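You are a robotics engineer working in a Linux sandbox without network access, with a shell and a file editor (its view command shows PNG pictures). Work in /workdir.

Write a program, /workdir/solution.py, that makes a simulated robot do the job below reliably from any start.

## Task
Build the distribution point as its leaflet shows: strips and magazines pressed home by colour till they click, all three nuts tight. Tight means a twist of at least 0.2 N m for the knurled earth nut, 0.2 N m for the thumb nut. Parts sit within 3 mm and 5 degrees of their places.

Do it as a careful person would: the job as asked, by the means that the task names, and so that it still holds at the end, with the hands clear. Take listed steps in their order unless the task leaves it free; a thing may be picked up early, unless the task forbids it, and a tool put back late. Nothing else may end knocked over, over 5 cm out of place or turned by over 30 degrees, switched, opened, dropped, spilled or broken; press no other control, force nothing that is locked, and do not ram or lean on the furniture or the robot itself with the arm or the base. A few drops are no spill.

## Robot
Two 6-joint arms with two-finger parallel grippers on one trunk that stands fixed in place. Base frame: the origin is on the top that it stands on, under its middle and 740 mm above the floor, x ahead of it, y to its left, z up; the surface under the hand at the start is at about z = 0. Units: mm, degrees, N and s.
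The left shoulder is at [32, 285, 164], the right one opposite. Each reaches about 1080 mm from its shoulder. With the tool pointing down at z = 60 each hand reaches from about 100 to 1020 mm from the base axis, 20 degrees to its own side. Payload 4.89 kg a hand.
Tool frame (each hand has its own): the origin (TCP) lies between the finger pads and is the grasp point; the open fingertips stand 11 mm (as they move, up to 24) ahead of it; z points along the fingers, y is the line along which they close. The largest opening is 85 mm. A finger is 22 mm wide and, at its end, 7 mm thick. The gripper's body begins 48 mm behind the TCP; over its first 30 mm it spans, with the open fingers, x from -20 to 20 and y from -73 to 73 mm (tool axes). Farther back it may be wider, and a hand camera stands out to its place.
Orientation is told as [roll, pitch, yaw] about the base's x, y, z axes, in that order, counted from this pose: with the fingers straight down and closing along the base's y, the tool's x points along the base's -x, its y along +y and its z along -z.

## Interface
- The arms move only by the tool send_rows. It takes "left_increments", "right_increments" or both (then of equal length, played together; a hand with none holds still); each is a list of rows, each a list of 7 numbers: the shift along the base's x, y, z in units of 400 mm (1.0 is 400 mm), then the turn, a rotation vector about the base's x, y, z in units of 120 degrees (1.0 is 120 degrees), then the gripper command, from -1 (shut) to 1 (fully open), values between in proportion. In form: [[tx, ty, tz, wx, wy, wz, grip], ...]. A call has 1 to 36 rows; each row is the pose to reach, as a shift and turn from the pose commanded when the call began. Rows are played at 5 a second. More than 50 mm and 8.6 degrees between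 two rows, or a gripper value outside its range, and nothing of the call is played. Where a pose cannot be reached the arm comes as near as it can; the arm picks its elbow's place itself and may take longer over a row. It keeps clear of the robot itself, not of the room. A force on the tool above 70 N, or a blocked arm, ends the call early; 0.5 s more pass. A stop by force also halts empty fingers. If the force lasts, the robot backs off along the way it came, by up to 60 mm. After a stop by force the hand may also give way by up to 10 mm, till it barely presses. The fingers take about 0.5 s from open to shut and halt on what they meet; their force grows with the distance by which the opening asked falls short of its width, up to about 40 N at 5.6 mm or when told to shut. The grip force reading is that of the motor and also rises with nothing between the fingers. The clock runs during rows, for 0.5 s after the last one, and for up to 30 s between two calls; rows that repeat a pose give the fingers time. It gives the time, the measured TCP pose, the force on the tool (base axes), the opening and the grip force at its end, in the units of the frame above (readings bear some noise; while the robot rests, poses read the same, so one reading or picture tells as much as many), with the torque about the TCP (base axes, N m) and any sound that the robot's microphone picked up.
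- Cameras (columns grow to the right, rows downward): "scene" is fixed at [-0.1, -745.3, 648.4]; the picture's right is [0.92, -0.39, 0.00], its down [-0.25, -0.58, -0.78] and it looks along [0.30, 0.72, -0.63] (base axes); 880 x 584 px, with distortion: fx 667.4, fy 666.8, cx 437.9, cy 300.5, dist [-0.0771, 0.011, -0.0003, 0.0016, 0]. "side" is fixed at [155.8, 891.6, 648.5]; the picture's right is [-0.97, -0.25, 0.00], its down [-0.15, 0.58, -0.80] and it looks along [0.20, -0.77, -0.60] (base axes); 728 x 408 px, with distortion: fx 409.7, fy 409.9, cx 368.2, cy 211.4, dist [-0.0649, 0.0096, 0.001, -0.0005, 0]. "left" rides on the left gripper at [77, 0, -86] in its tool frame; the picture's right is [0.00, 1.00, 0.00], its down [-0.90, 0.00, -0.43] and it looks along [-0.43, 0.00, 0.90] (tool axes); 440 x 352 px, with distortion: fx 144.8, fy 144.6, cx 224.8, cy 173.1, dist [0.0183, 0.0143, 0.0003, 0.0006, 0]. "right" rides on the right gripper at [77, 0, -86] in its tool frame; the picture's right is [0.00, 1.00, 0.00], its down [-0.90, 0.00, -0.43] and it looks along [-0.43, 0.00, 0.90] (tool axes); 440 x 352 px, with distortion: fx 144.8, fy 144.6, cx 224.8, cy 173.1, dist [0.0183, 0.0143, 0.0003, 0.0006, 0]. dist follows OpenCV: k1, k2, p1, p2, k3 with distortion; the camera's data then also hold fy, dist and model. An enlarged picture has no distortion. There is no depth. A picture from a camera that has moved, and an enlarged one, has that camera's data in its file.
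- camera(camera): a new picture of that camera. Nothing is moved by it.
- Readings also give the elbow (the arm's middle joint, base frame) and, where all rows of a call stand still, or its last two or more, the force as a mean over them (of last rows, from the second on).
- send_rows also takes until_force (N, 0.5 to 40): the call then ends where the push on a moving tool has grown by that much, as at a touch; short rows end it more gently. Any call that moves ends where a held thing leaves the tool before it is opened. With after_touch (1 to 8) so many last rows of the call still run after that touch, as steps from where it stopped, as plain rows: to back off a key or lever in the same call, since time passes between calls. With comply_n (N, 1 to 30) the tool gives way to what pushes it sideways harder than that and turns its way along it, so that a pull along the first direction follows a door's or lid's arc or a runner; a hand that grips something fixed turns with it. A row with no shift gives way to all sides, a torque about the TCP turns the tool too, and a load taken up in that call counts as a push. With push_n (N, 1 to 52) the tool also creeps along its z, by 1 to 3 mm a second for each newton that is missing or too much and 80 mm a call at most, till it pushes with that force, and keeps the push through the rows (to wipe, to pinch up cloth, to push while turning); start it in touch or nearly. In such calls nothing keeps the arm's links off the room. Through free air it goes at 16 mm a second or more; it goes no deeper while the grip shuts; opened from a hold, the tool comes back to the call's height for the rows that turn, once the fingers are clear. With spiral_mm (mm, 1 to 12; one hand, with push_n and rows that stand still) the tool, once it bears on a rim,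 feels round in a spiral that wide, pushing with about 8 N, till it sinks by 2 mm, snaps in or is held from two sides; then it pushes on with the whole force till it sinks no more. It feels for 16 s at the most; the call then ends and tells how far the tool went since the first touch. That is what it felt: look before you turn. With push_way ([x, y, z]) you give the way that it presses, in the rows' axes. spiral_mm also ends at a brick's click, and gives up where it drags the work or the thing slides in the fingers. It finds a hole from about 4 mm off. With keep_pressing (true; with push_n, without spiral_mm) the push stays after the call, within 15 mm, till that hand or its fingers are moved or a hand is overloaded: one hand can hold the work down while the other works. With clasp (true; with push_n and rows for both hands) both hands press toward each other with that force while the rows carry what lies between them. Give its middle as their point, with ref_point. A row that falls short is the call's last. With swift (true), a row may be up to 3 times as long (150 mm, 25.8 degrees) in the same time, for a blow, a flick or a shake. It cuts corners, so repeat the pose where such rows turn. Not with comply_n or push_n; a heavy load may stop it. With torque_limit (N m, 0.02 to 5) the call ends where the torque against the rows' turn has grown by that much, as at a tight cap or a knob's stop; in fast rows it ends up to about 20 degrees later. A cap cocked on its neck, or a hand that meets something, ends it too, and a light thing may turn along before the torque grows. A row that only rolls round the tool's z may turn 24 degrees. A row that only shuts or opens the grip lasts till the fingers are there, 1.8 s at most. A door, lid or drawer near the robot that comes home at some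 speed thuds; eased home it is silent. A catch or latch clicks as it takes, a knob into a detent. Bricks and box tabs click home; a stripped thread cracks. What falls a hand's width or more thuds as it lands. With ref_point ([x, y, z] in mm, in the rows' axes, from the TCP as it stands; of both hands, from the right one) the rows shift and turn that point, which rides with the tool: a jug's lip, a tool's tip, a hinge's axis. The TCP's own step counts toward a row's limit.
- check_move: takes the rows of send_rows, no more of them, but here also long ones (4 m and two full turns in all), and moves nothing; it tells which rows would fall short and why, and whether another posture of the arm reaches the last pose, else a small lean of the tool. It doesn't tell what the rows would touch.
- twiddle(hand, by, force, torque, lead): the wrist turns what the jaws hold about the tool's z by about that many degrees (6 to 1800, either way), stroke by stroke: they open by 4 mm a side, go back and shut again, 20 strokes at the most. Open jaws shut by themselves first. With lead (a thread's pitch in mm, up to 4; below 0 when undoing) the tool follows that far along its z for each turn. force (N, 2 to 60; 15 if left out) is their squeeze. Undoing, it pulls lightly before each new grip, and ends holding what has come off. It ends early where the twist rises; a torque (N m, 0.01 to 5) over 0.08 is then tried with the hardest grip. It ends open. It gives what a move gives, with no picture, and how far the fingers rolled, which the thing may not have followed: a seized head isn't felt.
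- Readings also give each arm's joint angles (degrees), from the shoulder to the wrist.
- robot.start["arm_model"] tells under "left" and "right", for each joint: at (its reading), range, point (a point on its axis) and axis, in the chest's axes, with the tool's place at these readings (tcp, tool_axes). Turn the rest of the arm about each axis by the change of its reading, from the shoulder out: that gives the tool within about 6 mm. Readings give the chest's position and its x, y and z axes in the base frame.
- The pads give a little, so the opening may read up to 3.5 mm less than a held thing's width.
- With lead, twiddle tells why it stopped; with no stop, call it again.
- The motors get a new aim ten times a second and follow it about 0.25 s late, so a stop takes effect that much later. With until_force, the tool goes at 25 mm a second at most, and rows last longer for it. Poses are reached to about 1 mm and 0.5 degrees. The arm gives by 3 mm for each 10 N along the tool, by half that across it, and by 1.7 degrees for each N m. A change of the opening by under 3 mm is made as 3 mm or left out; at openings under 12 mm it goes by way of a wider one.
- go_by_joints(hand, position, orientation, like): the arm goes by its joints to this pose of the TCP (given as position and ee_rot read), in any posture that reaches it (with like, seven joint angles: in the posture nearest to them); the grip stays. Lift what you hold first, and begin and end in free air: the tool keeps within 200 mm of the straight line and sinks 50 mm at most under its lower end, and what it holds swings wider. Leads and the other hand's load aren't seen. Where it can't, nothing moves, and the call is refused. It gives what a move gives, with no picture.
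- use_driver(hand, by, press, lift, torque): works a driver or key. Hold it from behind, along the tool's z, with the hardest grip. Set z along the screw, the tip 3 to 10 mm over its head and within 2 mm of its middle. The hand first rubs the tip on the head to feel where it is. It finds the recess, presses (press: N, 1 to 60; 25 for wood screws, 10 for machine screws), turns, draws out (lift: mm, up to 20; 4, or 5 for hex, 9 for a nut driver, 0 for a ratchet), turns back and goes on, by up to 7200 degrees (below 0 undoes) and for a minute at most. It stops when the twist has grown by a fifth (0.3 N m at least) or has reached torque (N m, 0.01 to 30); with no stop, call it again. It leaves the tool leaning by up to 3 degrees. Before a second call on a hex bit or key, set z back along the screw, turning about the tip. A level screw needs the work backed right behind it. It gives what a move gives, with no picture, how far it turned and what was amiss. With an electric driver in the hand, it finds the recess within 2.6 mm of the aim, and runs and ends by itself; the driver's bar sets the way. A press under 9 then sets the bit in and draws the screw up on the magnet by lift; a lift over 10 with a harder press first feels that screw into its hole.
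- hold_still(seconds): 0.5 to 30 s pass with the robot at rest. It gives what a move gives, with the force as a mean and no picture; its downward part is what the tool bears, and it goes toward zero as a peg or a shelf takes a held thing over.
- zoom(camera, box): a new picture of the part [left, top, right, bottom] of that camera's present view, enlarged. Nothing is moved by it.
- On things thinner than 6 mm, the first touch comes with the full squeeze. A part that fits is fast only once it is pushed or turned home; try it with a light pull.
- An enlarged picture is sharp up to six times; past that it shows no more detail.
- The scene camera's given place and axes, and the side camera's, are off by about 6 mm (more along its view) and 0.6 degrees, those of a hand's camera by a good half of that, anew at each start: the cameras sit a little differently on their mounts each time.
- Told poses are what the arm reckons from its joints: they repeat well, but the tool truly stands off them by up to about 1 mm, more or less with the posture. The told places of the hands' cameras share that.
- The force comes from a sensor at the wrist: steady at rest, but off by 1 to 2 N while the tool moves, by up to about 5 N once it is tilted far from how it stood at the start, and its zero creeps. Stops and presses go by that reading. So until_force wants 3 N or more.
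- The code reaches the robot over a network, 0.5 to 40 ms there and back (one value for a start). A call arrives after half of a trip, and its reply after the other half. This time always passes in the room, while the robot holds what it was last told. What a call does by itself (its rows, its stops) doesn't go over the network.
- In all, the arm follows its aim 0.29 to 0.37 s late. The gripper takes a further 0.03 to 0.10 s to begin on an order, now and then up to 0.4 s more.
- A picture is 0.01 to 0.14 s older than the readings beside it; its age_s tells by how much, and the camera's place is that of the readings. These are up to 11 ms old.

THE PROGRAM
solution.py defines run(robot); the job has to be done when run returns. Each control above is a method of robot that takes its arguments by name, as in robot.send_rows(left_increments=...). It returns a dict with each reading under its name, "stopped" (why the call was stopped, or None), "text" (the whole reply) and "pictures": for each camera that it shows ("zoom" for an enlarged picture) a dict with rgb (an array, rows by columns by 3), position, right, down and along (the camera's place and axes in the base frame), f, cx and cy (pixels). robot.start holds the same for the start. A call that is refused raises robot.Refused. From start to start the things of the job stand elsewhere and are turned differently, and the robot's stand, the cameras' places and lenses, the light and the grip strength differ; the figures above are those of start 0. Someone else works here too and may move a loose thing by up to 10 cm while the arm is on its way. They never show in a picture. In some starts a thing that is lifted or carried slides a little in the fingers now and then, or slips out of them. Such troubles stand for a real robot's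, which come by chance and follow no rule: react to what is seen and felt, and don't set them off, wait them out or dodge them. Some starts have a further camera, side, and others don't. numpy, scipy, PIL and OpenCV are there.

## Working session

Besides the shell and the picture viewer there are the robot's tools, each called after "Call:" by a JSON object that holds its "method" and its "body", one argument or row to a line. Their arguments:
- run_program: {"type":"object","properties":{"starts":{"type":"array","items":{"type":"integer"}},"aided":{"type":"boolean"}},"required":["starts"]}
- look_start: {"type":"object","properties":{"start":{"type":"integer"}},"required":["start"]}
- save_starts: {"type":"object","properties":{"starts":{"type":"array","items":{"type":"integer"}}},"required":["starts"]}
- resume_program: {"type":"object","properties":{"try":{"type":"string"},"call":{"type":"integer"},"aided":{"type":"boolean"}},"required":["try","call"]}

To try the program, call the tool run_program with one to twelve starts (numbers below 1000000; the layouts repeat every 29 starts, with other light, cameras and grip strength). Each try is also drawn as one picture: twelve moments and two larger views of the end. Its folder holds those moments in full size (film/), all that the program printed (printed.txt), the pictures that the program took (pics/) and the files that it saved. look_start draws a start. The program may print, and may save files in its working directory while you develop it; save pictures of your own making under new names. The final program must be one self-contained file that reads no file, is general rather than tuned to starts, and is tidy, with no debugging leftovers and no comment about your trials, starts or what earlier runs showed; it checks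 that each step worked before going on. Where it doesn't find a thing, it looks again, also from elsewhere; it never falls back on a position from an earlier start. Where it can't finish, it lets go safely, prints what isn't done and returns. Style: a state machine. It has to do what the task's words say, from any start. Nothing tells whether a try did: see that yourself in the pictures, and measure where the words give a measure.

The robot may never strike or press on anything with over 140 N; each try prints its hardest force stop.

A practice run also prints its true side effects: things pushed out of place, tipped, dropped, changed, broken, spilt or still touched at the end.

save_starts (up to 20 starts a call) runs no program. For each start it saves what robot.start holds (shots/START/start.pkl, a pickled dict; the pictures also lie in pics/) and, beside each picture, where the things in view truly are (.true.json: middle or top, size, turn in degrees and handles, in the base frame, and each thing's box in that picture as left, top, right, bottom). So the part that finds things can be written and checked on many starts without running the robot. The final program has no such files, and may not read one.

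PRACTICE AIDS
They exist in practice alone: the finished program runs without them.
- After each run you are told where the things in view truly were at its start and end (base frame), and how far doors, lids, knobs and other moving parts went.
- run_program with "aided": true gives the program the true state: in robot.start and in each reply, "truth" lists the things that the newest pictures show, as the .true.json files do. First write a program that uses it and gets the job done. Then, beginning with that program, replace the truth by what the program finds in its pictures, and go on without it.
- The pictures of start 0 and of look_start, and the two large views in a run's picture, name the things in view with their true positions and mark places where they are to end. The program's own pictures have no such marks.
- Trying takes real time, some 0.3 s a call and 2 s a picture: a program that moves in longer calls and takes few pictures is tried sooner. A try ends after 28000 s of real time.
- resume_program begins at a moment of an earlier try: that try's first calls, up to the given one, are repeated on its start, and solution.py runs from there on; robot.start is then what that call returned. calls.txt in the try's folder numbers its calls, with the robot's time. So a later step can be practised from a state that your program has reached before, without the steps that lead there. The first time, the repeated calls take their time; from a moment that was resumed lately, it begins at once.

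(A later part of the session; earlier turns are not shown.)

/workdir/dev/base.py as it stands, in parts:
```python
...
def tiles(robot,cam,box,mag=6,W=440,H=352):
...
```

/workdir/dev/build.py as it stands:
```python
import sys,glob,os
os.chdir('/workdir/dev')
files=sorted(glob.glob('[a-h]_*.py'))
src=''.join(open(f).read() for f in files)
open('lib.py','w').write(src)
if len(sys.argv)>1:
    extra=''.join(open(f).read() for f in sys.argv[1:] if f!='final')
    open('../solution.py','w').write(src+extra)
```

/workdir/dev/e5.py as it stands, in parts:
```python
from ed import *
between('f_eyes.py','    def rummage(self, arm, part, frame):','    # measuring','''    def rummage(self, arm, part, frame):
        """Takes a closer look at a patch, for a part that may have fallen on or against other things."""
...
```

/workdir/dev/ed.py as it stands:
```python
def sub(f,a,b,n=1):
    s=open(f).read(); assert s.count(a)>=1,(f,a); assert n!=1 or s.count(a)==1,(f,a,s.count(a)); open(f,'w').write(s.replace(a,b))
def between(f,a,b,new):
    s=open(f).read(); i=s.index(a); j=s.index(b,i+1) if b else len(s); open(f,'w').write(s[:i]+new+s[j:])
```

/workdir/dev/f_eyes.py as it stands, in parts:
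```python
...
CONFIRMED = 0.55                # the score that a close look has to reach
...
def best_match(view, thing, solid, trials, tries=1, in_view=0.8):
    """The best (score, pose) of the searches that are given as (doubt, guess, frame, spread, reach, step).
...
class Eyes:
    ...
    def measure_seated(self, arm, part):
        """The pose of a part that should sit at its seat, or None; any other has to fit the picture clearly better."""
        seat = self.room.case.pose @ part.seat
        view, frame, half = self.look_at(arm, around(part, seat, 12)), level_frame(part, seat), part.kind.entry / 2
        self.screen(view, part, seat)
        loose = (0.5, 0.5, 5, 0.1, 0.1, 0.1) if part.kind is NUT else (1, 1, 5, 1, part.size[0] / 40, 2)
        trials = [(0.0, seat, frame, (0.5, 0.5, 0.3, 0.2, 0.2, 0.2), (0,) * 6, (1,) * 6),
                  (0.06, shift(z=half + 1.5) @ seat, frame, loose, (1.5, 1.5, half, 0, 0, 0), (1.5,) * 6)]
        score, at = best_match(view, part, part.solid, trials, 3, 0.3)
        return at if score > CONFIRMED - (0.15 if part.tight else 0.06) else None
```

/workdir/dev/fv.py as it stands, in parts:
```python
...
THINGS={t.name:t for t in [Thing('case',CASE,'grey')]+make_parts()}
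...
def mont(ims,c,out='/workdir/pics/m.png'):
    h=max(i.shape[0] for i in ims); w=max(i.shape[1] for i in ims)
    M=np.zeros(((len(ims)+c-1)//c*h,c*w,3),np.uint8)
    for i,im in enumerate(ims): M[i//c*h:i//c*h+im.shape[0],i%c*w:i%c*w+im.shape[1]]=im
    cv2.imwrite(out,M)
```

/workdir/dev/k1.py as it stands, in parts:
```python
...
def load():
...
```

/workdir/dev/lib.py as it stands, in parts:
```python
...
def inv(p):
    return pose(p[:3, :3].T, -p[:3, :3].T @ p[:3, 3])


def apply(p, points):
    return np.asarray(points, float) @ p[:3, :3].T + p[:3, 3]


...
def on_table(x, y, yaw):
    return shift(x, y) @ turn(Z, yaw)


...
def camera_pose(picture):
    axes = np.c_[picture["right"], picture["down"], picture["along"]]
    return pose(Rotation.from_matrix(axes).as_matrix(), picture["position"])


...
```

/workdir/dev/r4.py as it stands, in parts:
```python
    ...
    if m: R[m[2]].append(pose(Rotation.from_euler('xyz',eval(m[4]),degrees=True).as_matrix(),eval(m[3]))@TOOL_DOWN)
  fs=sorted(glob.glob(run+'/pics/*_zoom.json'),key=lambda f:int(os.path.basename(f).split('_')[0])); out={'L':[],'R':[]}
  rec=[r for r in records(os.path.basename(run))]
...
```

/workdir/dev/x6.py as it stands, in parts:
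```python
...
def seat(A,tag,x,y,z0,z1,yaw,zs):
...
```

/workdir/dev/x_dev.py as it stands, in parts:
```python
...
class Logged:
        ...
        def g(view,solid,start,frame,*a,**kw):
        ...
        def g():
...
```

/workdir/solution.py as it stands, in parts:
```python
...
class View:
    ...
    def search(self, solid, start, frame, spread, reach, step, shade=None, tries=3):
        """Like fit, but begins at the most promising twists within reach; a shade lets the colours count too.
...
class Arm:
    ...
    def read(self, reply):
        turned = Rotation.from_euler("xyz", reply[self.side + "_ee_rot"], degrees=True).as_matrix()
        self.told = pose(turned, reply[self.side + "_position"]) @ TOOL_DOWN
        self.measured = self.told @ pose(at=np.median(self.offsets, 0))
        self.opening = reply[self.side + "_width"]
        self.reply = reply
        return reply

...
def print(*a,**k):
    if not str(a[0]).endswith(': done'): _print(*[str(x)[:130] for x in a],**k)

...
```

```bash
cd /workdir/dev; python3 - <<'E'
from ed import *
sub('f_eyes.py','''        score, at = best_match(view, part, part.solid, trials, 3, 0.3)
        return at if score > CONFIRMED - (0.15''','''        score, at = best_match(view, part, part.solid, trials, 3, 0.3)
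        if at[2, 3] < seat[2, 3] - 2:       # it cannot lie under its seat
            score, at = best_match(view, part, part.solid, trials[:1], 3, 0.3)
        return at if score > CONFIRMED - (0.15''')
E
python3 build.py final; sed -n 1,101p a_geom.py; sed -n 133,260p a_geom.py; python3 - <<'E'
import ast,re,collections
src=open('/workdir/solution.py').read(); t=ast.parse(src)
words=collections.Counter(re.findall(r'[A-Za-z_]\w*',src))
names=[n.name for n in ast.walk(t) if isinstance(n,(ast.FunctionDef,ast.ClassDef))]+[x.id for n in t.body if isinstance(n,ast.Assign) for y in n.targets for x in ast.walk(y) if isinstance(x,ast.Name)]+[a.asname or a.name for n in t.body if isinstance(n,(ast.Import,ast.ImportFrom)) for a in n.names]+[n.attr for n in ast.walk(t) if isinstance(n,ast.Attribute) and isinstance(n.ctx,ast.Store)]
print('unused',[n for n in names if words[n]<2]); print(len(src.split('\n')),'lines; longest',max(map(len,src.split('\n'))))
print([l for l in src.split('\n') if re.search(r'open\(|pickle|print\(|start \d|truth',l)])
E
```

```text
"""Builds the distribution point: earth bar and nut, grommets, strips, magazines, cover and thumb nuts.

The hand cameras are calibrated on the fingers, every thing is measured by fitting its edges to enlarged
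pictures, and a state machine takes the parts through find, pick, turn over, fit and check.
Units are mm, degrees, N and s; poses are 4 x 4 matrices in the base frame unless named otherwise.
"""
import collections
import contextlib
import copy
import dataclasses
import functools
import itertools
import math
import re
import typing

import cv2
import numpy as np
from scipy.spatial.transform import Rotation

# ---------------------------------------------------------------------------------------------- geometry

X, Y, Z = np.eye(3)


def pose(rot=None, at=(0, 0, 0)):
    out = np.eye(4)
    if rot is not None:
        out[:3, :3] = rot
    out[:3, 3] = at
    return out


def shift(x=0.0, y=0.0, z=0.0):
    return pose(at=(x, y, z))


def rotvec_matrix(radians):
    return cv2.Rodrigues(np.asarray(radians, float))[0]


def turn(axis, degrees):
    return pose(rotvec_matrix(np.asarray(axis, float) * math.radians(degrees)))


def inv(p):
    return pose(p[:3, :3].T, -p[:3, :3].T @ p[:3, 3])


def apply(p, points):
    return np.asarray(points, float) @ p[:3, :3].T + p[:3, 3]


def unit(v):
    return v / np.maximum(np.linalg.norm(v, axis=-1, keepdims=True), 1e-12)


def rotvec_of(p):
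    """The turn of a pose as a rotation vector in degrees."""
    return Rotation.from_matrix(p[:3, :3]).as_rotvec(degrees=True)


def from_twist(twist):
    """A pose from a shift and a rotation vector in degrees."""
    return pose(rotvec_matrix(np.radians(twist[3:])), twist[:3])


def to_twist(p):
    return np.concatenate([p[:3, 3], rotvec_of(p)])


def gap(a, b):
    """Distance and angle between two poses."""
    d = to_twist(inv(a) @ b)
    return np.linalg.norm(d[:3]), np.linalg.norm(d[3:])


def nearest_axis(direction):
    return np.sign(direction) * (np.arange(3) == np.abs(direction).argmax())


def heading(p):
    return math.degrees(math.atan2(p[1, 0], p[0, 0]))


def on_table(x, y, yaw):
    return shift(x, y) @ turn(Z, yaw)


def wrap(degrees):
    return (degrees + 180.0) % 360.0 - 180.0


def lattice(*axes):
    return np.stack(np.meshgrid(*axes, indexing="ij"), -1)


def ramp(values, low, high):
    return np.clip((values - low) / (high - low), 0, 1)


    def _true_edges(self, points, tangents, first, second):
        """Keeps the points where the surface bends or changes its colour."""
        offsets = np.array([a * first + b * second for a, b in ((1, 1), (1, -1), (-1, -1), (-1, 1))])
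        pieces = np.array([self.piece_at(points + 0.03 * o) for o in offsets])
        names = np.array(self.colours + [""])[pieces]
        filled = pieces >= 0
        kinds = np.array([len(set(n) - {""}) for n in names.T])
        count = filled.sum(0)
        keep = ((count == 1) | (count == 3) | ((count == 2) & (kinds == 2))) & ~np.char.endswith(names, "~").any(0)
        outward = unit((offsets * ~filled[..., None]).sum(0))
        return np.hstack([points, tangents, outward])[keep]

    def _box_edges(self):
        for low, high in zip(self.low, self.high):
            for axis in range(3):
                length = high[axis] - low[axis]
                if length < 2.5:
                    continue
                count = max(1, int(length / self.spacing))
                u, v = (axis + 1) % 3, (axis + 2) % 3
                for a, b in itertools.product((low[u], high[u]), (low[v], high[v])):
                    points = np.zeros((count, 3))
                    points[:, axis] = low[axis] + (np.arange(count) + 0.5) * length / count
                    points[:, u], points[:, v] = a, b
                    along, first, second = (np.tile(np.eye(3)[k], (count, 1)) for k in (axis, u, v))
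                    yield self._true_edges(points, along, first, second)

    def _round_edges(self, rings):
        circles = [(x, y, z, r, False) for x, y, r, z0, z1 in self.cylinders for z in (z0, z1)]
        for x, y, z, radius, drawn in circles + [(*ring, True) for ring in rings]:
            count = max(16, int(2 * math.pi * radius / self.spacing))
            angle = np.arange(count) * 2 * math.pi / count
            radial = np.c_[np.cos(angle), np.sin(angle), np.zeros(count)]
            points, tangents, up = (x, y, z) + radius * radial, np.cross(Z, radial), np.tile(Z, (count, 1))
            yield np.hstack([points, tangents, up]) if drawn else self._true_edges(points, tangents, radial, up)

    @staticmethod
    def _line_edges(lines, count=12):
        for start, end in np.array(lines, float):
            points = np.linspace(start, end, count)
            yield np.hstack([points, np.tile(unit(end - start), (count, 1)), np.zeros((count, 3))])

    def joined(self, other, x, y, z):
        """This solid with the other one set into it at that place."""
        (boxes, cylinders, rings), (more_boxes, more_cylinders, more_rings) = self.pieces, other.pieces
        return Solid(boxes + [(*np.add(b[:6], (x, x, y, y, z, z)), b[6]) for b in more_boxes],
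                     cylinders + [(*np.add(c[:5], (x, y, 0, z, z)), c[5]) for c in more_cylinders],
                     rings + [np.add(ring, (x, y, z, 0)) for ring in more_rings], spacing=self.spacing)

    def with_edges(self, points, tangents):
        """The same shape with no other edges than these."""
        twin = copy.copy(self)
        twin.points, twin.tangents, twin.outward, twin.spacing = points, tangents, 0 * points, math.inf
        return twin

    def edges_from(self, eye):
        """Edge points, their tangents and outward directions, with the outlines of cylinders seen from the eye."""
        points, tangents, outward = [self.points], [self.tangents], [self.outward]
        for (x, y, radius, z0, z1), colour in zip(self.cylinders, self.colours[len(self.low):]):
            count = int((z1 - z0) / self.spacing)
            distance = math.hypot(eye[0] - x, eye[1] - y)
            if count < 2 or distance < 1.5 * radius or colour.endswith("~"):
                continue
            for sign in (1, -1):
                angle = math.atan2(eye[1] - y, eye[0] - x) + sign * math.acos(radius / distance)
                radial = np.array([math.cos(angle), math.sin(angle), 0.0])
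                heights = z0 + (np.arange(count) + 0.5) * (z1 - z0) / count
                points.append((x, y, 0) + radius * radial + heights[:, None] * Z)
                tangents.append(np.tile(Z, (count, 1)))
                outward.append(np.tile(radial, (count, 1)))
        return np.vstack(points), np.vstack(tangents), np.vstack(outward)

    def first_hit(self, starts, ends, margin=0.0):
        """For each segment the piece that it meets first (or -1), and how far along it that is."""
        starts, ends = np.broadcast_arrays(starts, ends)
        way = ends - starts
        way = np.where(np.abs(way) < 1e-9, 1e-9, way)
        a = (self.all_low - margin - starts[:, None]) / way[:, None]
        b = (self.all_high + margin - starts[:, None]) / way[:, None]
        enter, leave = np.minimum(a, b).max(2), np.maximum(a, b).min(2)
        if len(self.cylinders):
            offset = starts[:, None, :2] - self.cylinders[:, :2]
            square = (way[:, :2] ** 2).sum(1)[:, None]
            middle = -(offset * way[:, None, :2]).sum(2) / square
            spread = middle ** 2 - ((offset ** 2).sum(2) - (self.cylinders[:, 2] + margin) ** 2) / square
            half = np.where(spread > 0, np.sqrt(np.abs(spread)), -1e9)
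            n = len(self.low)
            enter[:, n:] = np.maximum(enter[:, n:], middle - half)
            leave[:, n:] = np.minimum(leave[:, n:], middle + half)
        enter = np.where((enter < leave) & (leave > 0) & (enter < 1), enter, np.inf)
        depth = enter.min(1)
        return np.where(np.isfinite(depth), enter.argmin(1), -1), depth

    def distance(self, points):
        """How far each point is from the pieces' bounding boxes (below 0 inside)."""
        d = np.maximum(self.all_low - points[:, None], points[:, None] - self.all_high)
        return (np.linalg.norm(np.maximum(d, 0), axis=2) + np.minimum(d.max(2), 0)).min(1)


def mirrored(boxes, x=False, y=False):
    """The boxes together with their mirror images."""
    boxes = list(boxes)
    if x:
        boxes += [(-b[1], -b[0], *b[2:]) for b in boxes]
    if y:
        boxes += [(b[0], b[1], -b[3], -b[2], *b[4:]) for b in boxes]
    return boxes

unused []
2193 lines; longest 146
['    def footprint(self, thing, at, margin):', '        area = self.footprint(like, at, 0)', '                  and (self.footprint(thing, thing.pose, 0) & area).sum() > 0.5 * min(area.sum(), thing.size[0] * thing.size[1] / 25)]', '            self.note_bare(self.footprint(thing, at, 15))', '            if min(gaps) > min(gaps[0], 2) - 1 and self.bare[self.footprint(thing, steps[-1] @ at, 15) > 0].mean() > 0.9:', '        taken = np.bitwise_or.reduce([0 * self.bare, *(self.footprint(thing, at, 10) for thing, at in self.placed())])', '                if free[self.footprint(part, at, 20) > 0].all() and self.spare_for(arm, poses, part) > 3:', '                print(f"{self.part.name}: {trouble}")', '        print(f"the {missing.name} was not found")', '        print(f"{part.name}: done")', '        print("not done:", ", ".join(part.name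 for part in self.room.parts if not part.done))']
```

```bash
cp /workdir/solution.py /workdir/dev/final_v1.py
```

```text
(no output)
```

Call:
{"method": "run_program", "body": {
  "starts": [109,110,111,112]
}}

```text
start 109: the program ran to its end; ended at 1132 s after 520 calls; force stops 0; side effects: none; picture: runs/031_start109/film.png
truly, at the start (base frame, mm): distribution case middle [324.0, -50.0, 49.0], turned -88.0 degrees; cable grommet middle [483.0, -362.0, 10.0], turned 139.0 degrees; cable grommet middle [196.0, -38.0, 10.0], turned 75.0 degrees; earth bar middle [220.0, -304.0, 6.0], turned 178.0 degrees; case cover middle [226.0, 228.0, 38.0], turned 74.0 degrees; terminal strip middle [448.0, -245.0, 16.0], turned -70.0 degrees; arrester magazine middle [331.0, -384.0, 14.0], turned -6.0 degrees; terminal strip middle [135.0, -145.0, 10.0], turned -74.0 degrees; arrester magazine middle [294.0, -340.0, 14.0], turned 0.0 degrees; terminal strip middle [300.0, -241.0, 16.0], turned -94.0 degrees; arrester magazine middle [271.0, -474.0, 11.0], turned -16.0 degrees; knurled earth nut middle [466.0, -94.0, 8.0], turned 47.0 degrees; thumb nut middle [423.0, 109.0, 8.0], turned 174.0 degrees; thumb nut middle [477.0, -30.0, 8.0], turned 129.0 degrees; distribution point leaflet middle [621.0, -103.0, 133.0], turned -87.0 degrees
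truly, at the end (base frame, mm): distribution case middle [324.0, -49.0, 49.0], turned -89.0 degrees; cable grommet middle [233.0, -116.0, 22.0], turned -89.0 degrees; earth bar middle [265.0, -50.0, 28.0], turned -89.0 degrees; case cover middle [324.0, -50.0, 70.0], turned 91.0 degrees; terminal strip middle [388.0, -48.0, 38.0], turned -89.0 degrees; arrester magazine middle [388.0, -48.0, 57.0], turned 91.0 degrees; terminal strip middle [350.0, -49.0, 38.0], turned 91.0 degrees; arrester magazine middle [350.0, -49.0, 57.0], turned 91.0 degrees; terminal strip middle [312.0, -49.0, 38.0], turned -89.0 degrees; arrester magazine middle [312.0, -49.0, 57.0], turned 91.0 degrees; knurled earth nut middle [264.0, -50.0, 42.0], turned 24.0 degrees; thumb nut middle [326.0, -136.0, 94.0], turned -130.0 degrees; thumb nut middle [322.0, 38.0, 94.0], turned 114.0 degrees; scrap tray middle [385.0, 485.0, 13.0], turned -93.0 degrees; knurled cover nut middle [299.0, 725.0, 70.0], turned -90.0 degrees
truly, parts that move: white kit box lid flap turns from 90 (shut) to 0 (open) degrees: 0 at the start, 0 to 0 on the way, 0 at the end; white kit box right lid wing turns from 90 (shut) to 0 (open) degrees: 0 at the start, 0 to 0 on the way, 0 at the end
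earth bar: done
earth nut: done
first grommet: done
second grommet: done
green strip: done
orange strip: done
blue strip: done
green magazine: done
orange magazine: done
blue magazine: done
cover: done
first thumb nut: done
second thumb nut: done

start 110: the program ran to its end; ended at 1117 s after 531 calls; force stops 0; side effects: none; picture: runs/031_start110/film.png
truly, at the start (base frame, mm): distribution case middle [317.0, 98.0, 49.0], turned -77.0 degrees; cable grommet middle [473.0, 204.0, 10.0], turned 53.0 degrees; cable grommet middle [276.0, -54.0, 10.0], turned -4.0 degrees; earth bar middle [458.0, -253.0, 6.0], turned 23.0 degrees; case cover middle [298.0, 361.0, 38.0], turned 88.0 degrees; terminal strip middle [408.0, -107.0, 16.0], turned -68.0 degrees; arrester magazine middle [425.0, -334.0, 11.0], turned -25.0 degrees; terminal strip middle [140.0, -47.0, 16.0], turned -108.0 degrees; arrester magazine middle [224.0, -262.0, 14.0], turned 5.0 degrees; terminal strip middle [264.0, -149.0, 16.0], turned -62.0 degrees; arrester magazine middle [235.0, -366.0, 11.0], turned -36.0 degrees; knurled earth nut middle [486.0, -67.0, 8.0], turned 30.0 degrees; thumb nut middle [492.0, 154.0, 8.0], turned 86.0 degrees; thumb nut middle [471.0, -1.0, 8.0], turned 164.0 degrees; distribution point leaflet middle [626.0, 95.0, 133.0], turned -92.0 degrees
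truly, at the end (base frame, mm): distribution case middle [315.0, 97.0, 49.0], turned -77.0 degrees; cable grommet middle [239.0, 13.0, 22.0], turned 103.0 degrees; cable grommet middle [211.0, 140.0, 22.0], turned -77.0 degrees; earth bar middle [256.0, 83.0, 28.0], turned 103.0 degrees; case cover middle [315.0, 97.0, 70.0], turned 103.0 degrees; terminal strip middle [377.0, 111.0, 38.0], turned -77.0 degrees; arrester magazine middle [377.0, 111.0, 57.0], turned 103.0 degrees; terminal strip middle [340.0, 103.0, 38.0], turned -77.0 degrees; arrester magazine middle [340.0, 103.0, 57.0], turned 103.0 degrees; terminal strip middle [303.0, 94.0, 38.0], turned -77.0 degrees; arrester magazine middle [303.0, 94.0, 57.0], turned 103.0 degrees; knurled earth nut middle [256.0, 83.0, 42.0], turned 64.0 degrees; thumb nut middle [334.0, 12.0, 94.0], turned 82.0 degrees; thumb nut middle [295.0, 182.0, 94.0], turned -152.0 degrees; scrap tray middle [385.0, 585.0, 13.0], turned -93.0 degrees
truly, parts that move: white kit box right lid wing turns from 90 (shut) to 0 (open) degrees: 0 at the start, 0 to 0 on the way, 0 at the end; white kit box lid turns from 90 (shut) to 0 (open) degrees: 0 at the start, 0 to 0 on the way, 0 at the end; white kit box lid flap turns from 90 (shut) to 0 (open) degrees: 0 at the start, 0 to 0 on the way, 0 at the end
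earth bar: done
earth nut: done
first grommet: done
second grommet: done
green strip: done
orange strip: done
blue strip: done
green magazine: done
orange magazine: done
blue magazine: done
cover: done
first thumb nut: the first thumb nut is not where it was
first thumb nut: done
second thumb nut: done

start 111: the program ran to its end; ended at 1128 s after 519 calls; force stops 0; side effects: none; picture: runs/031_start111/film.png
truly, at the start (base frame, mm): distribution case middle [300.0, 94.0, 49.0], turned -99.0 degrees; cable grommet middle [491.0, -250.0, 10.0], turned -11.0 degrees; cable grommet middle [425.0, -432.0, 10.0], turned -151.0 degrees; earth bar middle [431.0, -114.0, 6.0], turned -138.0 degrees; case cover middle [329.0, 368.0, 38.0], turned -118.0 degrees; terminal strip middle [366.0, -149.0, 16.0], turned -86.0 degrees; arrester magazine middle [248.0, -297.0, 14.0], turned -8.0 degrees; terminal strip middle [213.0, -119.0, 10.0], turned 128.0 degrees; arrester magazine middle [391.0, -258.0, 14.0], turned -2.0 degrees; terminal strip middle [306.0, -132.0, 16.0], turned -106.0 degrees; arrester magazine middle [225.0, -408.0, 11.0], turned -64.0 degrees; knurled earth nut middle [434.0, -193.0, 8.0], turned 38.0 degrees; thumb nut middle [496.0, 78.0, 8.0], turned 72.0 degrees; thumb nut middle [465.0, 6.0, 8.0], turned 23.0 degrees; distribution point leaflet middle [626.0, 65.0, 133.0], turned -90.0 degrees
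truly, at the end (base frame, mm): distribution case middle [298.0, 95.0, 49.0], turned -98.0 degrees; cable grommet middle [199.0, 44.0, 22.0], turned 82.0 degrees; cable grommet middle [216.0, 172.0, 22.0], turned -98.0 degrees; earth bar middle [239.0, 104.0, 28.0], turned -98.0 degrees; case cover middle [298.0, 95.0, 70.0], turned -98.0 degrees; terminal strip middle [362.0, 86.0, 38.0], turned -98.0 degrees; arrester magazine middle [362.0, 86.0, 57.0], turned 82.0 degrees; terminal strip middle [324.0, 91.0, 38.0], turned 82.0 degrees; arrester magazine middle [324.0, 91.0, 57.0], turned 82.0 degrees; terminal strip middle [286.0, 96.0, 38.0], turned -98.0 degrees; arrester magazine middle [286.0, 96.0, 57.0], turned 82.0 degrees; knurled earth nut middle [239.0, 103.0, 42.0], turned 88.0 degrees; thumb nut middle [286.0, 9.0, 94.0], turned 17.0 degrees; thumb nut middle [310.0, 181.0, 94.0], turned 42.0 degrees; white kit box left lid wing middle [42.0, -720.0, 1.0], turned to 0.0 degrees (shut 90.0, open 0.0); scrap tray middle [385.0, 585.0, 13.0], turned -93.0 degrees
truly, parts that move: white kit box lid flap turns from 90 (shut) to 0 (open) degrees: 0 at the start, 0 to 0 on the way, 0 at the end; white kit box right lid wing turns from 90 (shut) to 0 (open) degrees: 0 at the start, 0 to 0 on the way, 0 at the end; white kit box right back ear turns from 90 (shut) to 0 (open) degrees: 0 at the start, 0 to 0 on the way, 0 at the end; white kit box back wall turns from 90 (shut) to 0 (open) degrees: -0 at the start, -0 to -0 on the way, -0 at the end; white kit box left lid wing turns from 90 (shut) to 0 (open) degrees: 0 at the start, 0 to 0 on the way, 0 at the end
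earth bar: done
earth nut: done
first grommet: done
second grommet: done
green strip: done
orange strip: done
blue strip: done
green magazine: done
orange magazine: done
blue magazine: done
cover: done
first thumb nut: done
second thumb nut: done

start 112: the program ran to its end; ended at 1189 s after 576 calls; force stops 0; side effects: none; picture: runs/031_start112/film.png
truly, at the start (base frame, mm): distribution case middle [330.0, -35.0, 49.0], turned -90.0 degrees; cable grommet middle [444.0, 103.0, 10.0], turned -23.0 degrees; cable grommet middle [257.0, -491.0, 10.0], turned -165.0 degrees; earth bar middle [547.0, -296.0, 6.0], turned 20.0 degrees; case cover middle [160.0, 203.0, 38.0], turned -8.0 degrees; terminal strip middle [401.0, -256.0, 10.0], turned -2.0 degrees; arrester magazine middle [306.0, -392.0, 14.0], turned -10.0 degrees; terminal strip middle [151.0, -114.0, 10.0], turned 121.0 degrees; arrester magazine middle [305.0, -340.0, 14.0], turned 1.0 degrees; terminal strip middle [305.0, -224.0, 16.0], turned -95.0 degrees; arrester magazine middle [429.0, -461.0, 14.0], turned 15.0 degrees; knurled earth nut middle [478.0, -132.0, 8.0], turned 167.0 degrees; thumb nut middle [485.0, 21.0, 8.0], turned -7.0 degrees; thumb nut middle [474.0, -47.0, 8.0], turned -142.0 degrees; distribution point leaflet middle [629.0, -1.0, 133.0], turned -90.0 degrees
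truly, at the end (base frame, mm): distribution case middle [327.0, -34.0, 49.0], turned -91.0 degrees; cable grommet middle [234.0, -97.0, 22.0], turned -91.0 degrees; cable grommet middle [236.0, 34.0, 22.0], turned -91.0 degrees; earth bar middle [267.0, -33.0, 28.0], turned 89.0 degrees; case cover middle [327.0, -35.0, 70.0], turned -92.0 degrees; terminal strip middle [391.0, -35.0, 38.0], turned 89.0 degrees; arrester magazine middle [391.0, -35.0, 57.0], turned 89.0 degrees; terminal strip middle [353.0, -34.0, 38.0], turned 89.0 degrees; arrester magazine middle [353.0, -34.0, 57.0], turned 89.0 degrees; terminal strip middle [315.0, -34.0, 38.0], turned -91.0 degrees; arrester magazine middle [315.0, -34.0, 57.0], turned 89.0 degrees; knurled earth nut middle [267.0, -33.0, 42.0], turned -156.0 degrees; thumb nut middle [325.0, -121.0, 94.0], turned 94.0 degrees; thumb nut middle [329.0, 53.0, 94.0], turned -107.0 degrees
truly, parts that move: white kit box lid flap turns from 90 (shut) to 0 (open) degrees: 0 at the start, 0 to 0 on the way, 0 at the end; white kit box right lid wing turns from 90 (shut) to 0 (open) degrees: 0 at the start, 0 to 0 on the way, 0 at the end
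earth bar: done
earth nut: the earth nut is not where it was
earth nut: done
first grommet: done
second grommet: done
green strip: done
orange strip: done
blue strip: done
green magazine: done
orange magazine: done
blue magazine: done
cover: done
first thumb nut: done
second thumb nut: done
```

```bash
cd /workdir; cmp solution.py dev/final_v1.py && echo same; ls runs | tail -6; ls runs/031_start109 runs/031_start109/film; grep -c twiddle runs/031_start*/calls.txt; ls runs/031_start109/pics | grep png | sort -n | tail -12
```

```text
same
030_start105
030_start108
031_start109
031_start110
031_start111
031_start112
runs/031_start109:
calls.txt
film
film.png
pics
printed.txt
solution.py

runs/031_start109/film:
00_0s.png
01_24s.png
02_46s.png
03_85s.png
04_112s.png
05_140s.png
06_318s.png
07_394s.png
08_490s.png
09_677s.png
10_898s.png
11_1132s.png
runs/031_start109/calls.txt:9
runs/031_start110/calls.txt:9
runs/031_start111/calls.txt:9
runs/031_start112/calls.txt:9
525_zoom.png
526_zoom.png
529_zoom.png
533_zoom.png
536_zoom.png
538_zoom.png
541_zoom.png
542_zoom.png
547_zoom.png
548_zoom.png
564_zoom.png
565_zoom.png
```

View /workdir/runs/031_start109/film.png

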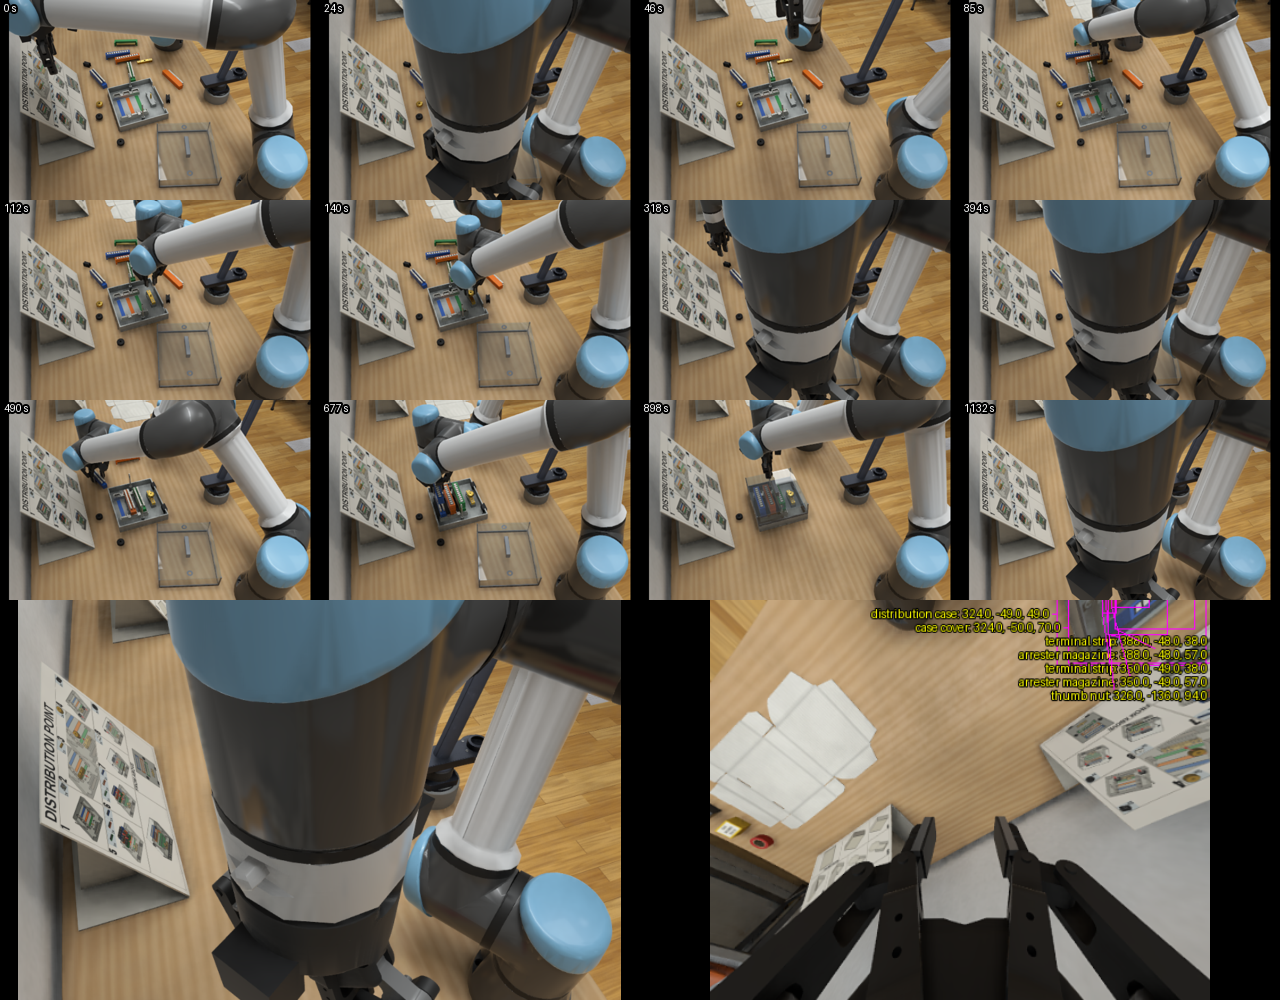

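```bash
cd /workdir/dev; python3 - <<'E'
from fv import *
import json,glob,os
d='/workdir/runs/031_start109/'
case=on_table(324,-49.5,-89); g=THINGS['first grommet']; tiles=[]
for f in sorted(glob.glob(d+'pics/*_zoom.json'),key=lambda f:-int(os.path.basename(f).split('_')[0])):
    j=json.load(open(f)); im=cv2.imread(f[:-4]+'png'); c=camera_pose(j)
    p=apply(inv(c),apply(case,(-65,-92,22)))
    if p[2]<20: continue
    u=p[:2]/p[2]*j['f']+(j['cx'],j['cy'])
    if (u>25).all() and u[0]<im.shape[1]-25 and u[1]<im.shape[0]-25:
        cv2.circle(im,tuple(int(x) for x in u),int(28*j['f']/p[2]),(255,0,255),1); cv2.putText(im,os.path.basename(f),(2,14),0,0.5,(0,255,255),1); tiles.append(im)
    if len(tiles)==4: break
im=cv2.imread(d+'film/10_898s.png'); h,w=im.shape[:2]; print(im.shape,[t.shape for t in tiles])
for n in ('09_677s','10_898s'):
    im=cv2.imread(d+f'film/{n}.png'); tiles.append(cv2.resize(im[int(h*.3):int(h*.7),int(w*.28):int(w*.62)],(440,352),interpolation=cv2.INTER_CUBIC))
mont(tiles,3,'/tmp/g.png')
E
```

```text
(400, 640, 3) [(351, 440, 3), (351, 440, 3), (351, 440, 3), (351, 440, 3)]
```

View /tmp/g.png

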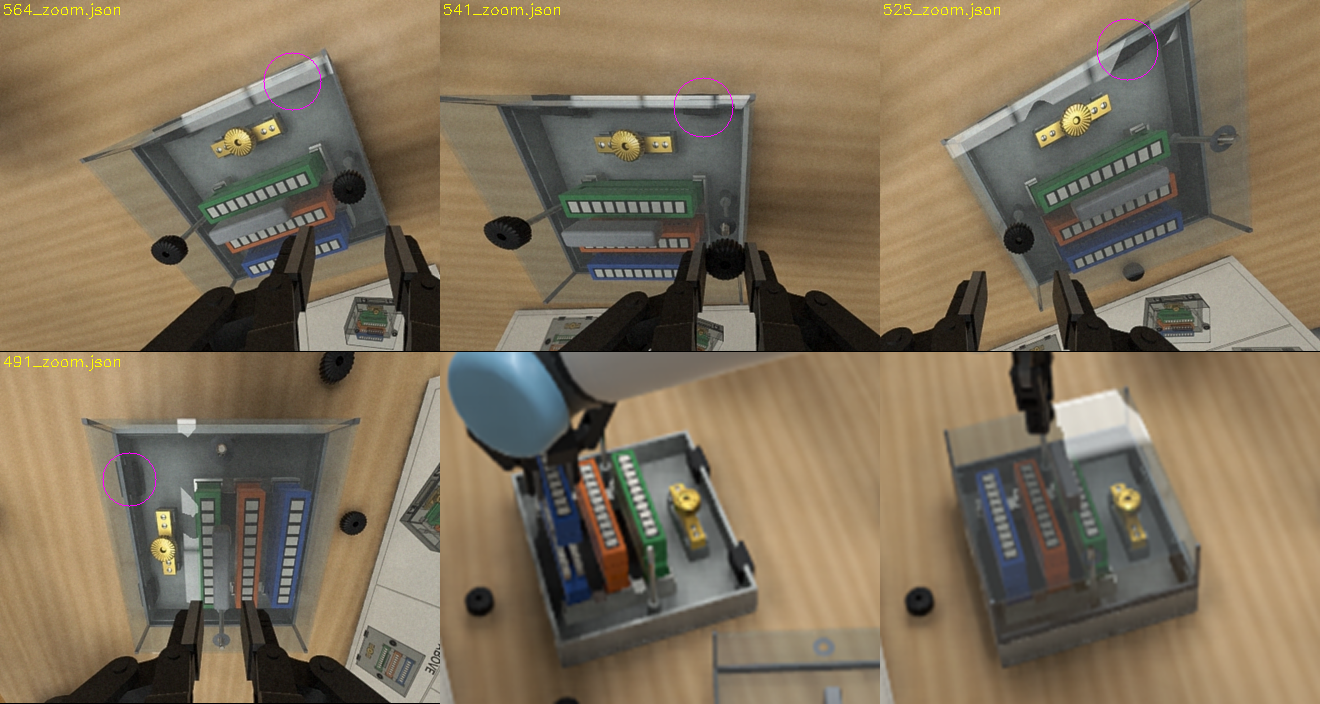

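Call:
{"method": "run_program", "body": {
  "starts": [113,115,116,118]
}}

```text
start 113: the program ran to its end; ended at 1140 s after 549 calls; force stops 0; side effects: none; picture: runs/032_start113/film.png
truly, at the start (base frame, mm): distribution case middle [199.0, 89.0, 49.0], turned -6.0 degrees; cable grommet middle [456.0, -140.0, 10.0], turned -48.0 degrees; cable grommet middle [442.0, -288.0, 10.0], turned 102.0 degrees; earth bar middle [593.0, -214.0, 6.0], turned -169.0 degrees; case cover middle [349.0, 363.0, 38.0], turned -35.0 degrees; terminal strip middle [402.0, -82.0, 16.0], turned -85.0 degrees; arrester magazine middle [293.0, -292.0, 14.0], turned -7.0 degrees; terminal strip middle [183.0, -134.0, 10.0], turned 152.0 degrees; arrester magazine middle [305.0, -240.0, 14.0], turned 1.0 degrees; terminal strip middle [335.0, -143.0, 16.0], turned -85.0 degrees; arrester magazine middle [248.0, -378.0, 11.0], turned -16.0 degrees; knurled earth nut middle [396.0, 56.0, 8.0], turned 99.0 degrees; thumb nut middle [476.0, 102.0, 8.0], turned 85.0 degrees; thumb nut middle [484.0, 155.0, 8.0], turned 101.0 degrees; distribution point leaflet middle [618.0, 56.0, 133.0], turned -89.0 degrees
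truly, at the end (base frame, mm): distribution case middle [197.0, 89.0, 49.0], turned -7.0 degrees; cable grommet middle [250.0, -11.0, 22.0], turned -7.0 degrees; cable grommet middle [121.0, 6.0, 22.0], turned -7.0 degrees; earth bar middle [190.0, 29.0, 28.0], turned 173.0 degrees; case cover middle [198.0, 88.0, 70.0], turned 173.0 degrees; terminal strip middle [205.0, 152.0, 38.0], turned -7.0 degrees; arrester magazine middle [205.0, 152.0, 57.0], turned -8.0 degrees; terminal strip middle [200.0, 114.0, 38.0], turned -8.0 degrees; arrester magazine middle [200.0, 114.0, 57.0], turned -8.0 degrees; terminal strip middle [195.0, 77.0, 38.0], turned -7.0 degrees; arrester magazine middle [195.0, 77.0, 57.0], turned -7.0 degrees; knurled earth nut middle [189.0, 29.0, 42.0], turned -146.0 degrees; thumb nut middle [283.0, 77.0, 94.0], turned 47.0 degrees; thumb nut middle [111.0, 100.0, 94.0], turned -26.0 degrees; scrap tray middle [385.0, 585.0, 13.0], turned -93.0 degrees
truly, parts that move: white kit box right lid wing turns from 90 (shut) to 0 (open) degrees: 0 at the start, 0 to 0 on the way, 0 at the end; white kit box lid turns from 90 (shut) to 0 (open) degrees: 0 at the start, 0 to 0 on the way, 0 at the end
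earth bar: done
earth nut: done
first grommet: done
second grommet: done
green strip: done
orange strip: done
blue strip: done
green magazine: it is not seen in the other hand
green magazine: done
orange magazine: done
blue magazine: done
cover: done
first thumb nut: done
second thumb nut: done

start 115: the program ran to its end; ended at 793 s after 555 calls; force stops 0; side effects: none; picture: runs/032_start115/film.png
truly, at the start (base frame, mm): distribution case middle [301.0, -45.0, 49.0], turned 179.0 degrees; cable grommet middle [473.0, -228.0, 10.0], turned 173.0 degrees; cable grommet middle [530.0, -301.0, 10.0], turned -136.0 degrees; earth bar middle [455.0, -391.0, 6.0], turned 139.0 degrees; case cover middle [244.0, 214.0, 38.0], turned 149.0 degrees; terminal strip middle [413.0, -224.0, 16.0], turned -105.0 degrees; arrester magazine middle [349.0, -405.0, 14.0], turned -2.0 degrees; terminal strip middle [123.0, -252.0, 10.0], turned 70.0 degrees; arrester magazine middle [244.0, -316.0, 11.0], turned 67.0 degrees; terminal strip middle [333.0, -261.0, 16.0], turned -115.0 degrees; arrester magazine middle [277.0, -516.0, 11.0], turned 76.0 degrees; knurled earth nut middle [481.0, -174.0, 8.0], turned -79.0 degrees; thumb nut middle [472.0, 29.0, 8.0], turned 97.0 degrees; thumb nut middle [468.0, -70.0, 8.0], turned 113.0 degrees; distribution point leaflet middle [616.0, 43.0, 133.0], turned -88.0 degrees
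truly, at the end (base frame, mm): distribution case middle [301.0, -46.0, 49.0], turned 179.0 degrees; cable grommet middle [238.0, 47.0, 22.0], turned 179.0 degrees; cable grommet middle [367.0, 45.0, 22.0], turned -1.0 degrees; earth bar middle [303.0, 15.0, 28.0], turned 180.0 degrees; case cover middle [244.0, 214.0, 38.0], turned 149.0 degrees; terminal strip middle [301.0, -110.0, 38.0], turned -1.0 degrees; arrester magazine middle [349.0, -405.0, 14.0], turned -2.0 degrees; terminal strip middle [301.0, -72.0, 38.0], turned -1.0 degrees; arrester magazine middle [501.0, 320.0, 11.0], turned 178.0 degrees; terminal strip middle [301.0, -34.0, 38.0], turned -1.0 degrees; arrester magazine middle [301.0, -34.0, 57.0], turned 179.0 degrees; knurled earth nut middle [302.0, 14.0, 42.0], turned -68.0 degrees; thumb nut middle [472.0, 29.0, 8.0], turned 97.0 degrees; thumb nut middle [468.0, -70.0, 8.0], turned 113.0 degrees
truly, parts that move: white kit box lid flap turns from 90 (shut) to 0 (open) degrees: 0 at the start, 0 to 0 on the way, 0 at the end; white kit box right lid wing turns from 90 (shut) to 0 (open) degrees: 0 at the start, 0 to 0 on the way, 0 at the end
 other hand
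orange magazine: the left arm did not get through: it fell short
orange magazine: the left arm did not get through: it fell short
orange magazine: the left arm did not get through: it fell short
orange magazine: the left arm did not get through: it fell short
orange magazine: the left arm did not get through: it fell short
orange magazine: the left arm did not get through: it fell short
orange magazine: the left arm did not get through: it fell short
orange magazine: the left arm did not get through: it fell short
orange magazine: the left arm did not get through: it fell short
orange magazine: the left arm did not get through: it fell short
orange magazine: the left arm did not get through: it fell short
orange magazine: the left arm did not get through: it fell short
orange magazine: the left arm did not get through: it fell short
orange magazine: the left arm did not get through: it fell short
orange magazine: the left arm did not get through: it fell short
orange magazine: the left arm did not get through: it fell short
orange magazine: the left arm did not get through: it fell short
orange magazine: the left arm did not get through: it fell short
orange magazine: the left arm did not get through: it fell short
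orange magazine: the left arm did not get through: it fell short
orange magazine: the left arm did not get through: it fell short
orange magazine: the left arm did not get through: it fell short
orange magazine: the left arm did not get through: it fell short
orange magazine: the left arm did not get through: it fell short
orange magazine: the left arm did not get through: it fell short
orange magazine: the left arm did not get through: it fell short
orange magazine: the left arm did not get through: it fell short
orange magazine: the left arm did not get through: it fell short
orange magazine: the left arm did not get through: it fell short
orange magazine: the left arm did not get through: it fell short
orange magazine: the left arm did not get through: it fell short
orange magazine: the left arm did not get through: it fell short
orange magazine: the left arm did not get through: it fell short
orange magazine: the left arm did not get through: it fell short
orange magazine: the left arm did not get through: it fell short
orange magazine: the left arm did not get through: it fell short
orange magazine: the left arm did not get through: it fell short
not done: orange magazine, blue magazine, cover, first thumb nut, second thumb nut

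start 116: the program ran to its end; ended at 1120 s after 562 calls; force stops 0; side effects: none; picture: runs/032_start116/film.png
truly, at the start (base frame, mm): distribution case middle [280.0, 115.0, 49.0], turned -90.0 degrees; cable grommet middle [413.0, -28.0, 10.0], turned -111.0 degrees; cable grommet middle [428.0, -139.0, 10.0], turned -69.0 degrees; earth bar middle [351.0, -311.0, 6.0], turned -60.0 degrees; case cover middle [280.0, 391.0, 38.0], turned 147.0 degrees; terminal strip middle [329.0, -95.0, 16.0], turned -98.0 degrees; arrester magazine middle [201.0, -259.0, 14.0], turned 9.0 degrees; terminal strip middle [124.0, -95.0, 10.0], turned 31.0 degrees; arrester magazine middle [295.0, -198.0, 14.0], turned 12.0 degrees; terminal strip middle [254.0, -92.0, 16.0], turned -90.0 degrees; arrester magazine middle [250.0, -378.0, 11.0], turned 160.0 degrees; knurled earth nut middle [445.0, 23.0, 8.0], turned -93.0 degrees; thumb nut middle [445.0, 139.0, 8.0], turned 150.0 degrees; thumb nut middle [420.0, 85.0, 8.0], turned -108.0 degrees; distribution point leaflet middle [588.0, 117.0, 133.0], turned -90.0 degrees
truly, at the end (base frame, mm): distribution case middle [281.0, 112.0, 49.0], turned -90.0 degrees; cable grommet middle [189.0, 176.0, 22.0], turned -89.0 degrees; cable grommet middle [190.0, 47.0, 22.0], turned -90.0 degrees; earth bar middle [221.0, 113.0, 28.0], turned -90.0 degrees; case cover middle [281.0, 112.0, 70.0], turned 90.0 degrees; terminal strip middle [345.0, 113.0, 38.0], turned -90.0 degrees; arrester magazine middle [345.0, 113.0, 57.0], turned 90.0 degrees; terminal strip middle [307.0, 112.0, 38.0], turned 90.0 degrees; arrester magazine middle [307.0, 112.0, 57.0], turned 90.0 degrees; terminal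 strip middle [269.0, 112.0, 38.0], turned -90.0 degrees; arrester magazine middle [269.0, 112.0, 57.0], turned -90.0 degrees; knurled earth nut middle [221.0, 112.0, 42.0], turned -95.0 degrees; thumb nut middle [281.0, 25.0, 94.0], turned 136.0 degrees; thumb nut middle [280.0, 199.0, 94.0], turned -117.0 degrees
truly, parts that move: white kit box lid flap turns from 90 (shut) to 0 (open) degrees: 0 at the start, 0 to 0 on the way, 0 at the end; white kit box right lid wing turns from 90 (shut) to 0 (open) degrees: 0 at the start, 0 to 0 on the way, 0 at the end
earth bar: done
earth nut: done
first grommet: done
second grommet: done
green strip: done
orange strip: done
blue strip: done
green magazine: the green magazine is not where it was
green magazine: done
orange magazine: done
blue magazine: done
cover: done
first thumb nut: done
second thumb nut: done

start 118: the program ran to its end; ended at 1081 s after 535 calls; force stops 0; side effects: none; picture: runs/032_start118/film.png
truly, at the start (base frame, mm): distribution case middle [304.0, 94.0, 49.0], turned -103.0 degrees; cable grommet middle [487.0, -21.0, 10.0], turned 75.0 degrees; cable grommet middle [568.0, -286.0, 10.0], turned 8.0 degrees; earth bar middle [431.0, -392.0, 6.0], turned -28.0 degrees; case cover middle [306.0, 380.0, 38.0], turned 23.0 degrees; terminal strip middle [401.0, -182.0, 16.0], turned -101.0 degrees; arrester magazine middle [328.0, -290.0, 14.0], turned 2.0 degrees; terminal strip middle [229.0, -119.0, 10.0], turned 93.0 degrees; arrester magazine middle [198.0, -212.0, 14.0], turned -3.0 degrees; terminal strip middle [315.0, -185.0, 16.0], turned -101.0 degrees; arrester magazine middle [300.0, -388.0, 11.0], turned -12.0 degrees; knurled earth nut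 middle [339.0, -73.0, 8.0], turned -101.0 degrees; thumb nut middle [489.0, 167.0, 8.0], turned -28.0 degrees; thumb nut middle [490.0, 48.0, 8.0], turned -179.0 degrees; distribution point leaflet middle [626.0, 65.0, 133.0], turned -90.0 degrees
truly, at the end (base frame, mm): distribution case middle [302.0, 93.0, 49.0], turned -103.0 degrees; cable grommet middle [198.0, 50.0, 22.0], turned 77.0 degrees; cable grommet middle [226.0, 176.0, 22.0], turned 78.0 degrees; earth bar middle [243.0, 106.0, 28.0], turned 78.0 degrees; case cover middle [302.0, 92.0, 70.0], turned -103.0 degrees; terminal strip middle [364.0, 79.0, 38.0], turned -103.0 degrees; arrester magazine middle [364.0, 79.0, 57.0], turned 77.0 degrees; terminal strip middle [327.0, 87.0, 38.0], turned -103.0 degrees; arrester magazine middle [327.0, 87.0, 57.0], turned 78.0 degrees; terminal strip middle [290.0, 96.0, 38.0], turned -103.0 degrees; arrester magazine middle [290.0, 96.0, 57.0], turned 77.0 degrees; knurled earth nut middle [243.0, 106.0, 42.0], turned -49.0 degrees; thumb nut middle [283.0, 8.0, 94.0], turned 42.0 degrees; thumb nut middle [321.0, 178.0, 94.0], turned -169.0 degrees; scrap tray middle [385.0, 585.0, 13.0], turned -93.0 degrees; white kit box left lid wing middle [42.0, -720.0, 1.0], turned to 0.0 degrees (shut 90.0, open 0.0)
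truly, parts that move: white kit box lid flap turns from 90 (shut) to 0 (open) degrees: 0 at the start, 0 to 0 on the way, 0 at the end; white kit box right lid wing turns from 90 (shut) to 0 (open) degrees: 0 at the start, 0 to 0 on the way, 0 at the end; white kit box back wall turns from 90 (shut) to 0 (open) degrees: -0 at the start, -0 to -0 on the way, -0 at the end; white kit box lid turns from 90 (shut) to 0 (open) degrees: 0 at the start, 0 to 0 on the way, 0 at the end; white kit box left lid wing turns from 90 (shut) to 0 (open) degrees: 0 at the start, 0 to 0 on the way, 0 at the end
earth bar: done
earth nut: done
first grommet: done
second grommet: done
green strip: done
orange strip: done
blue strip: done
green magazine: done
orange magazine: done
blue magazine: done
cover: done
first thumb nut: done
second thumb nut: done
```

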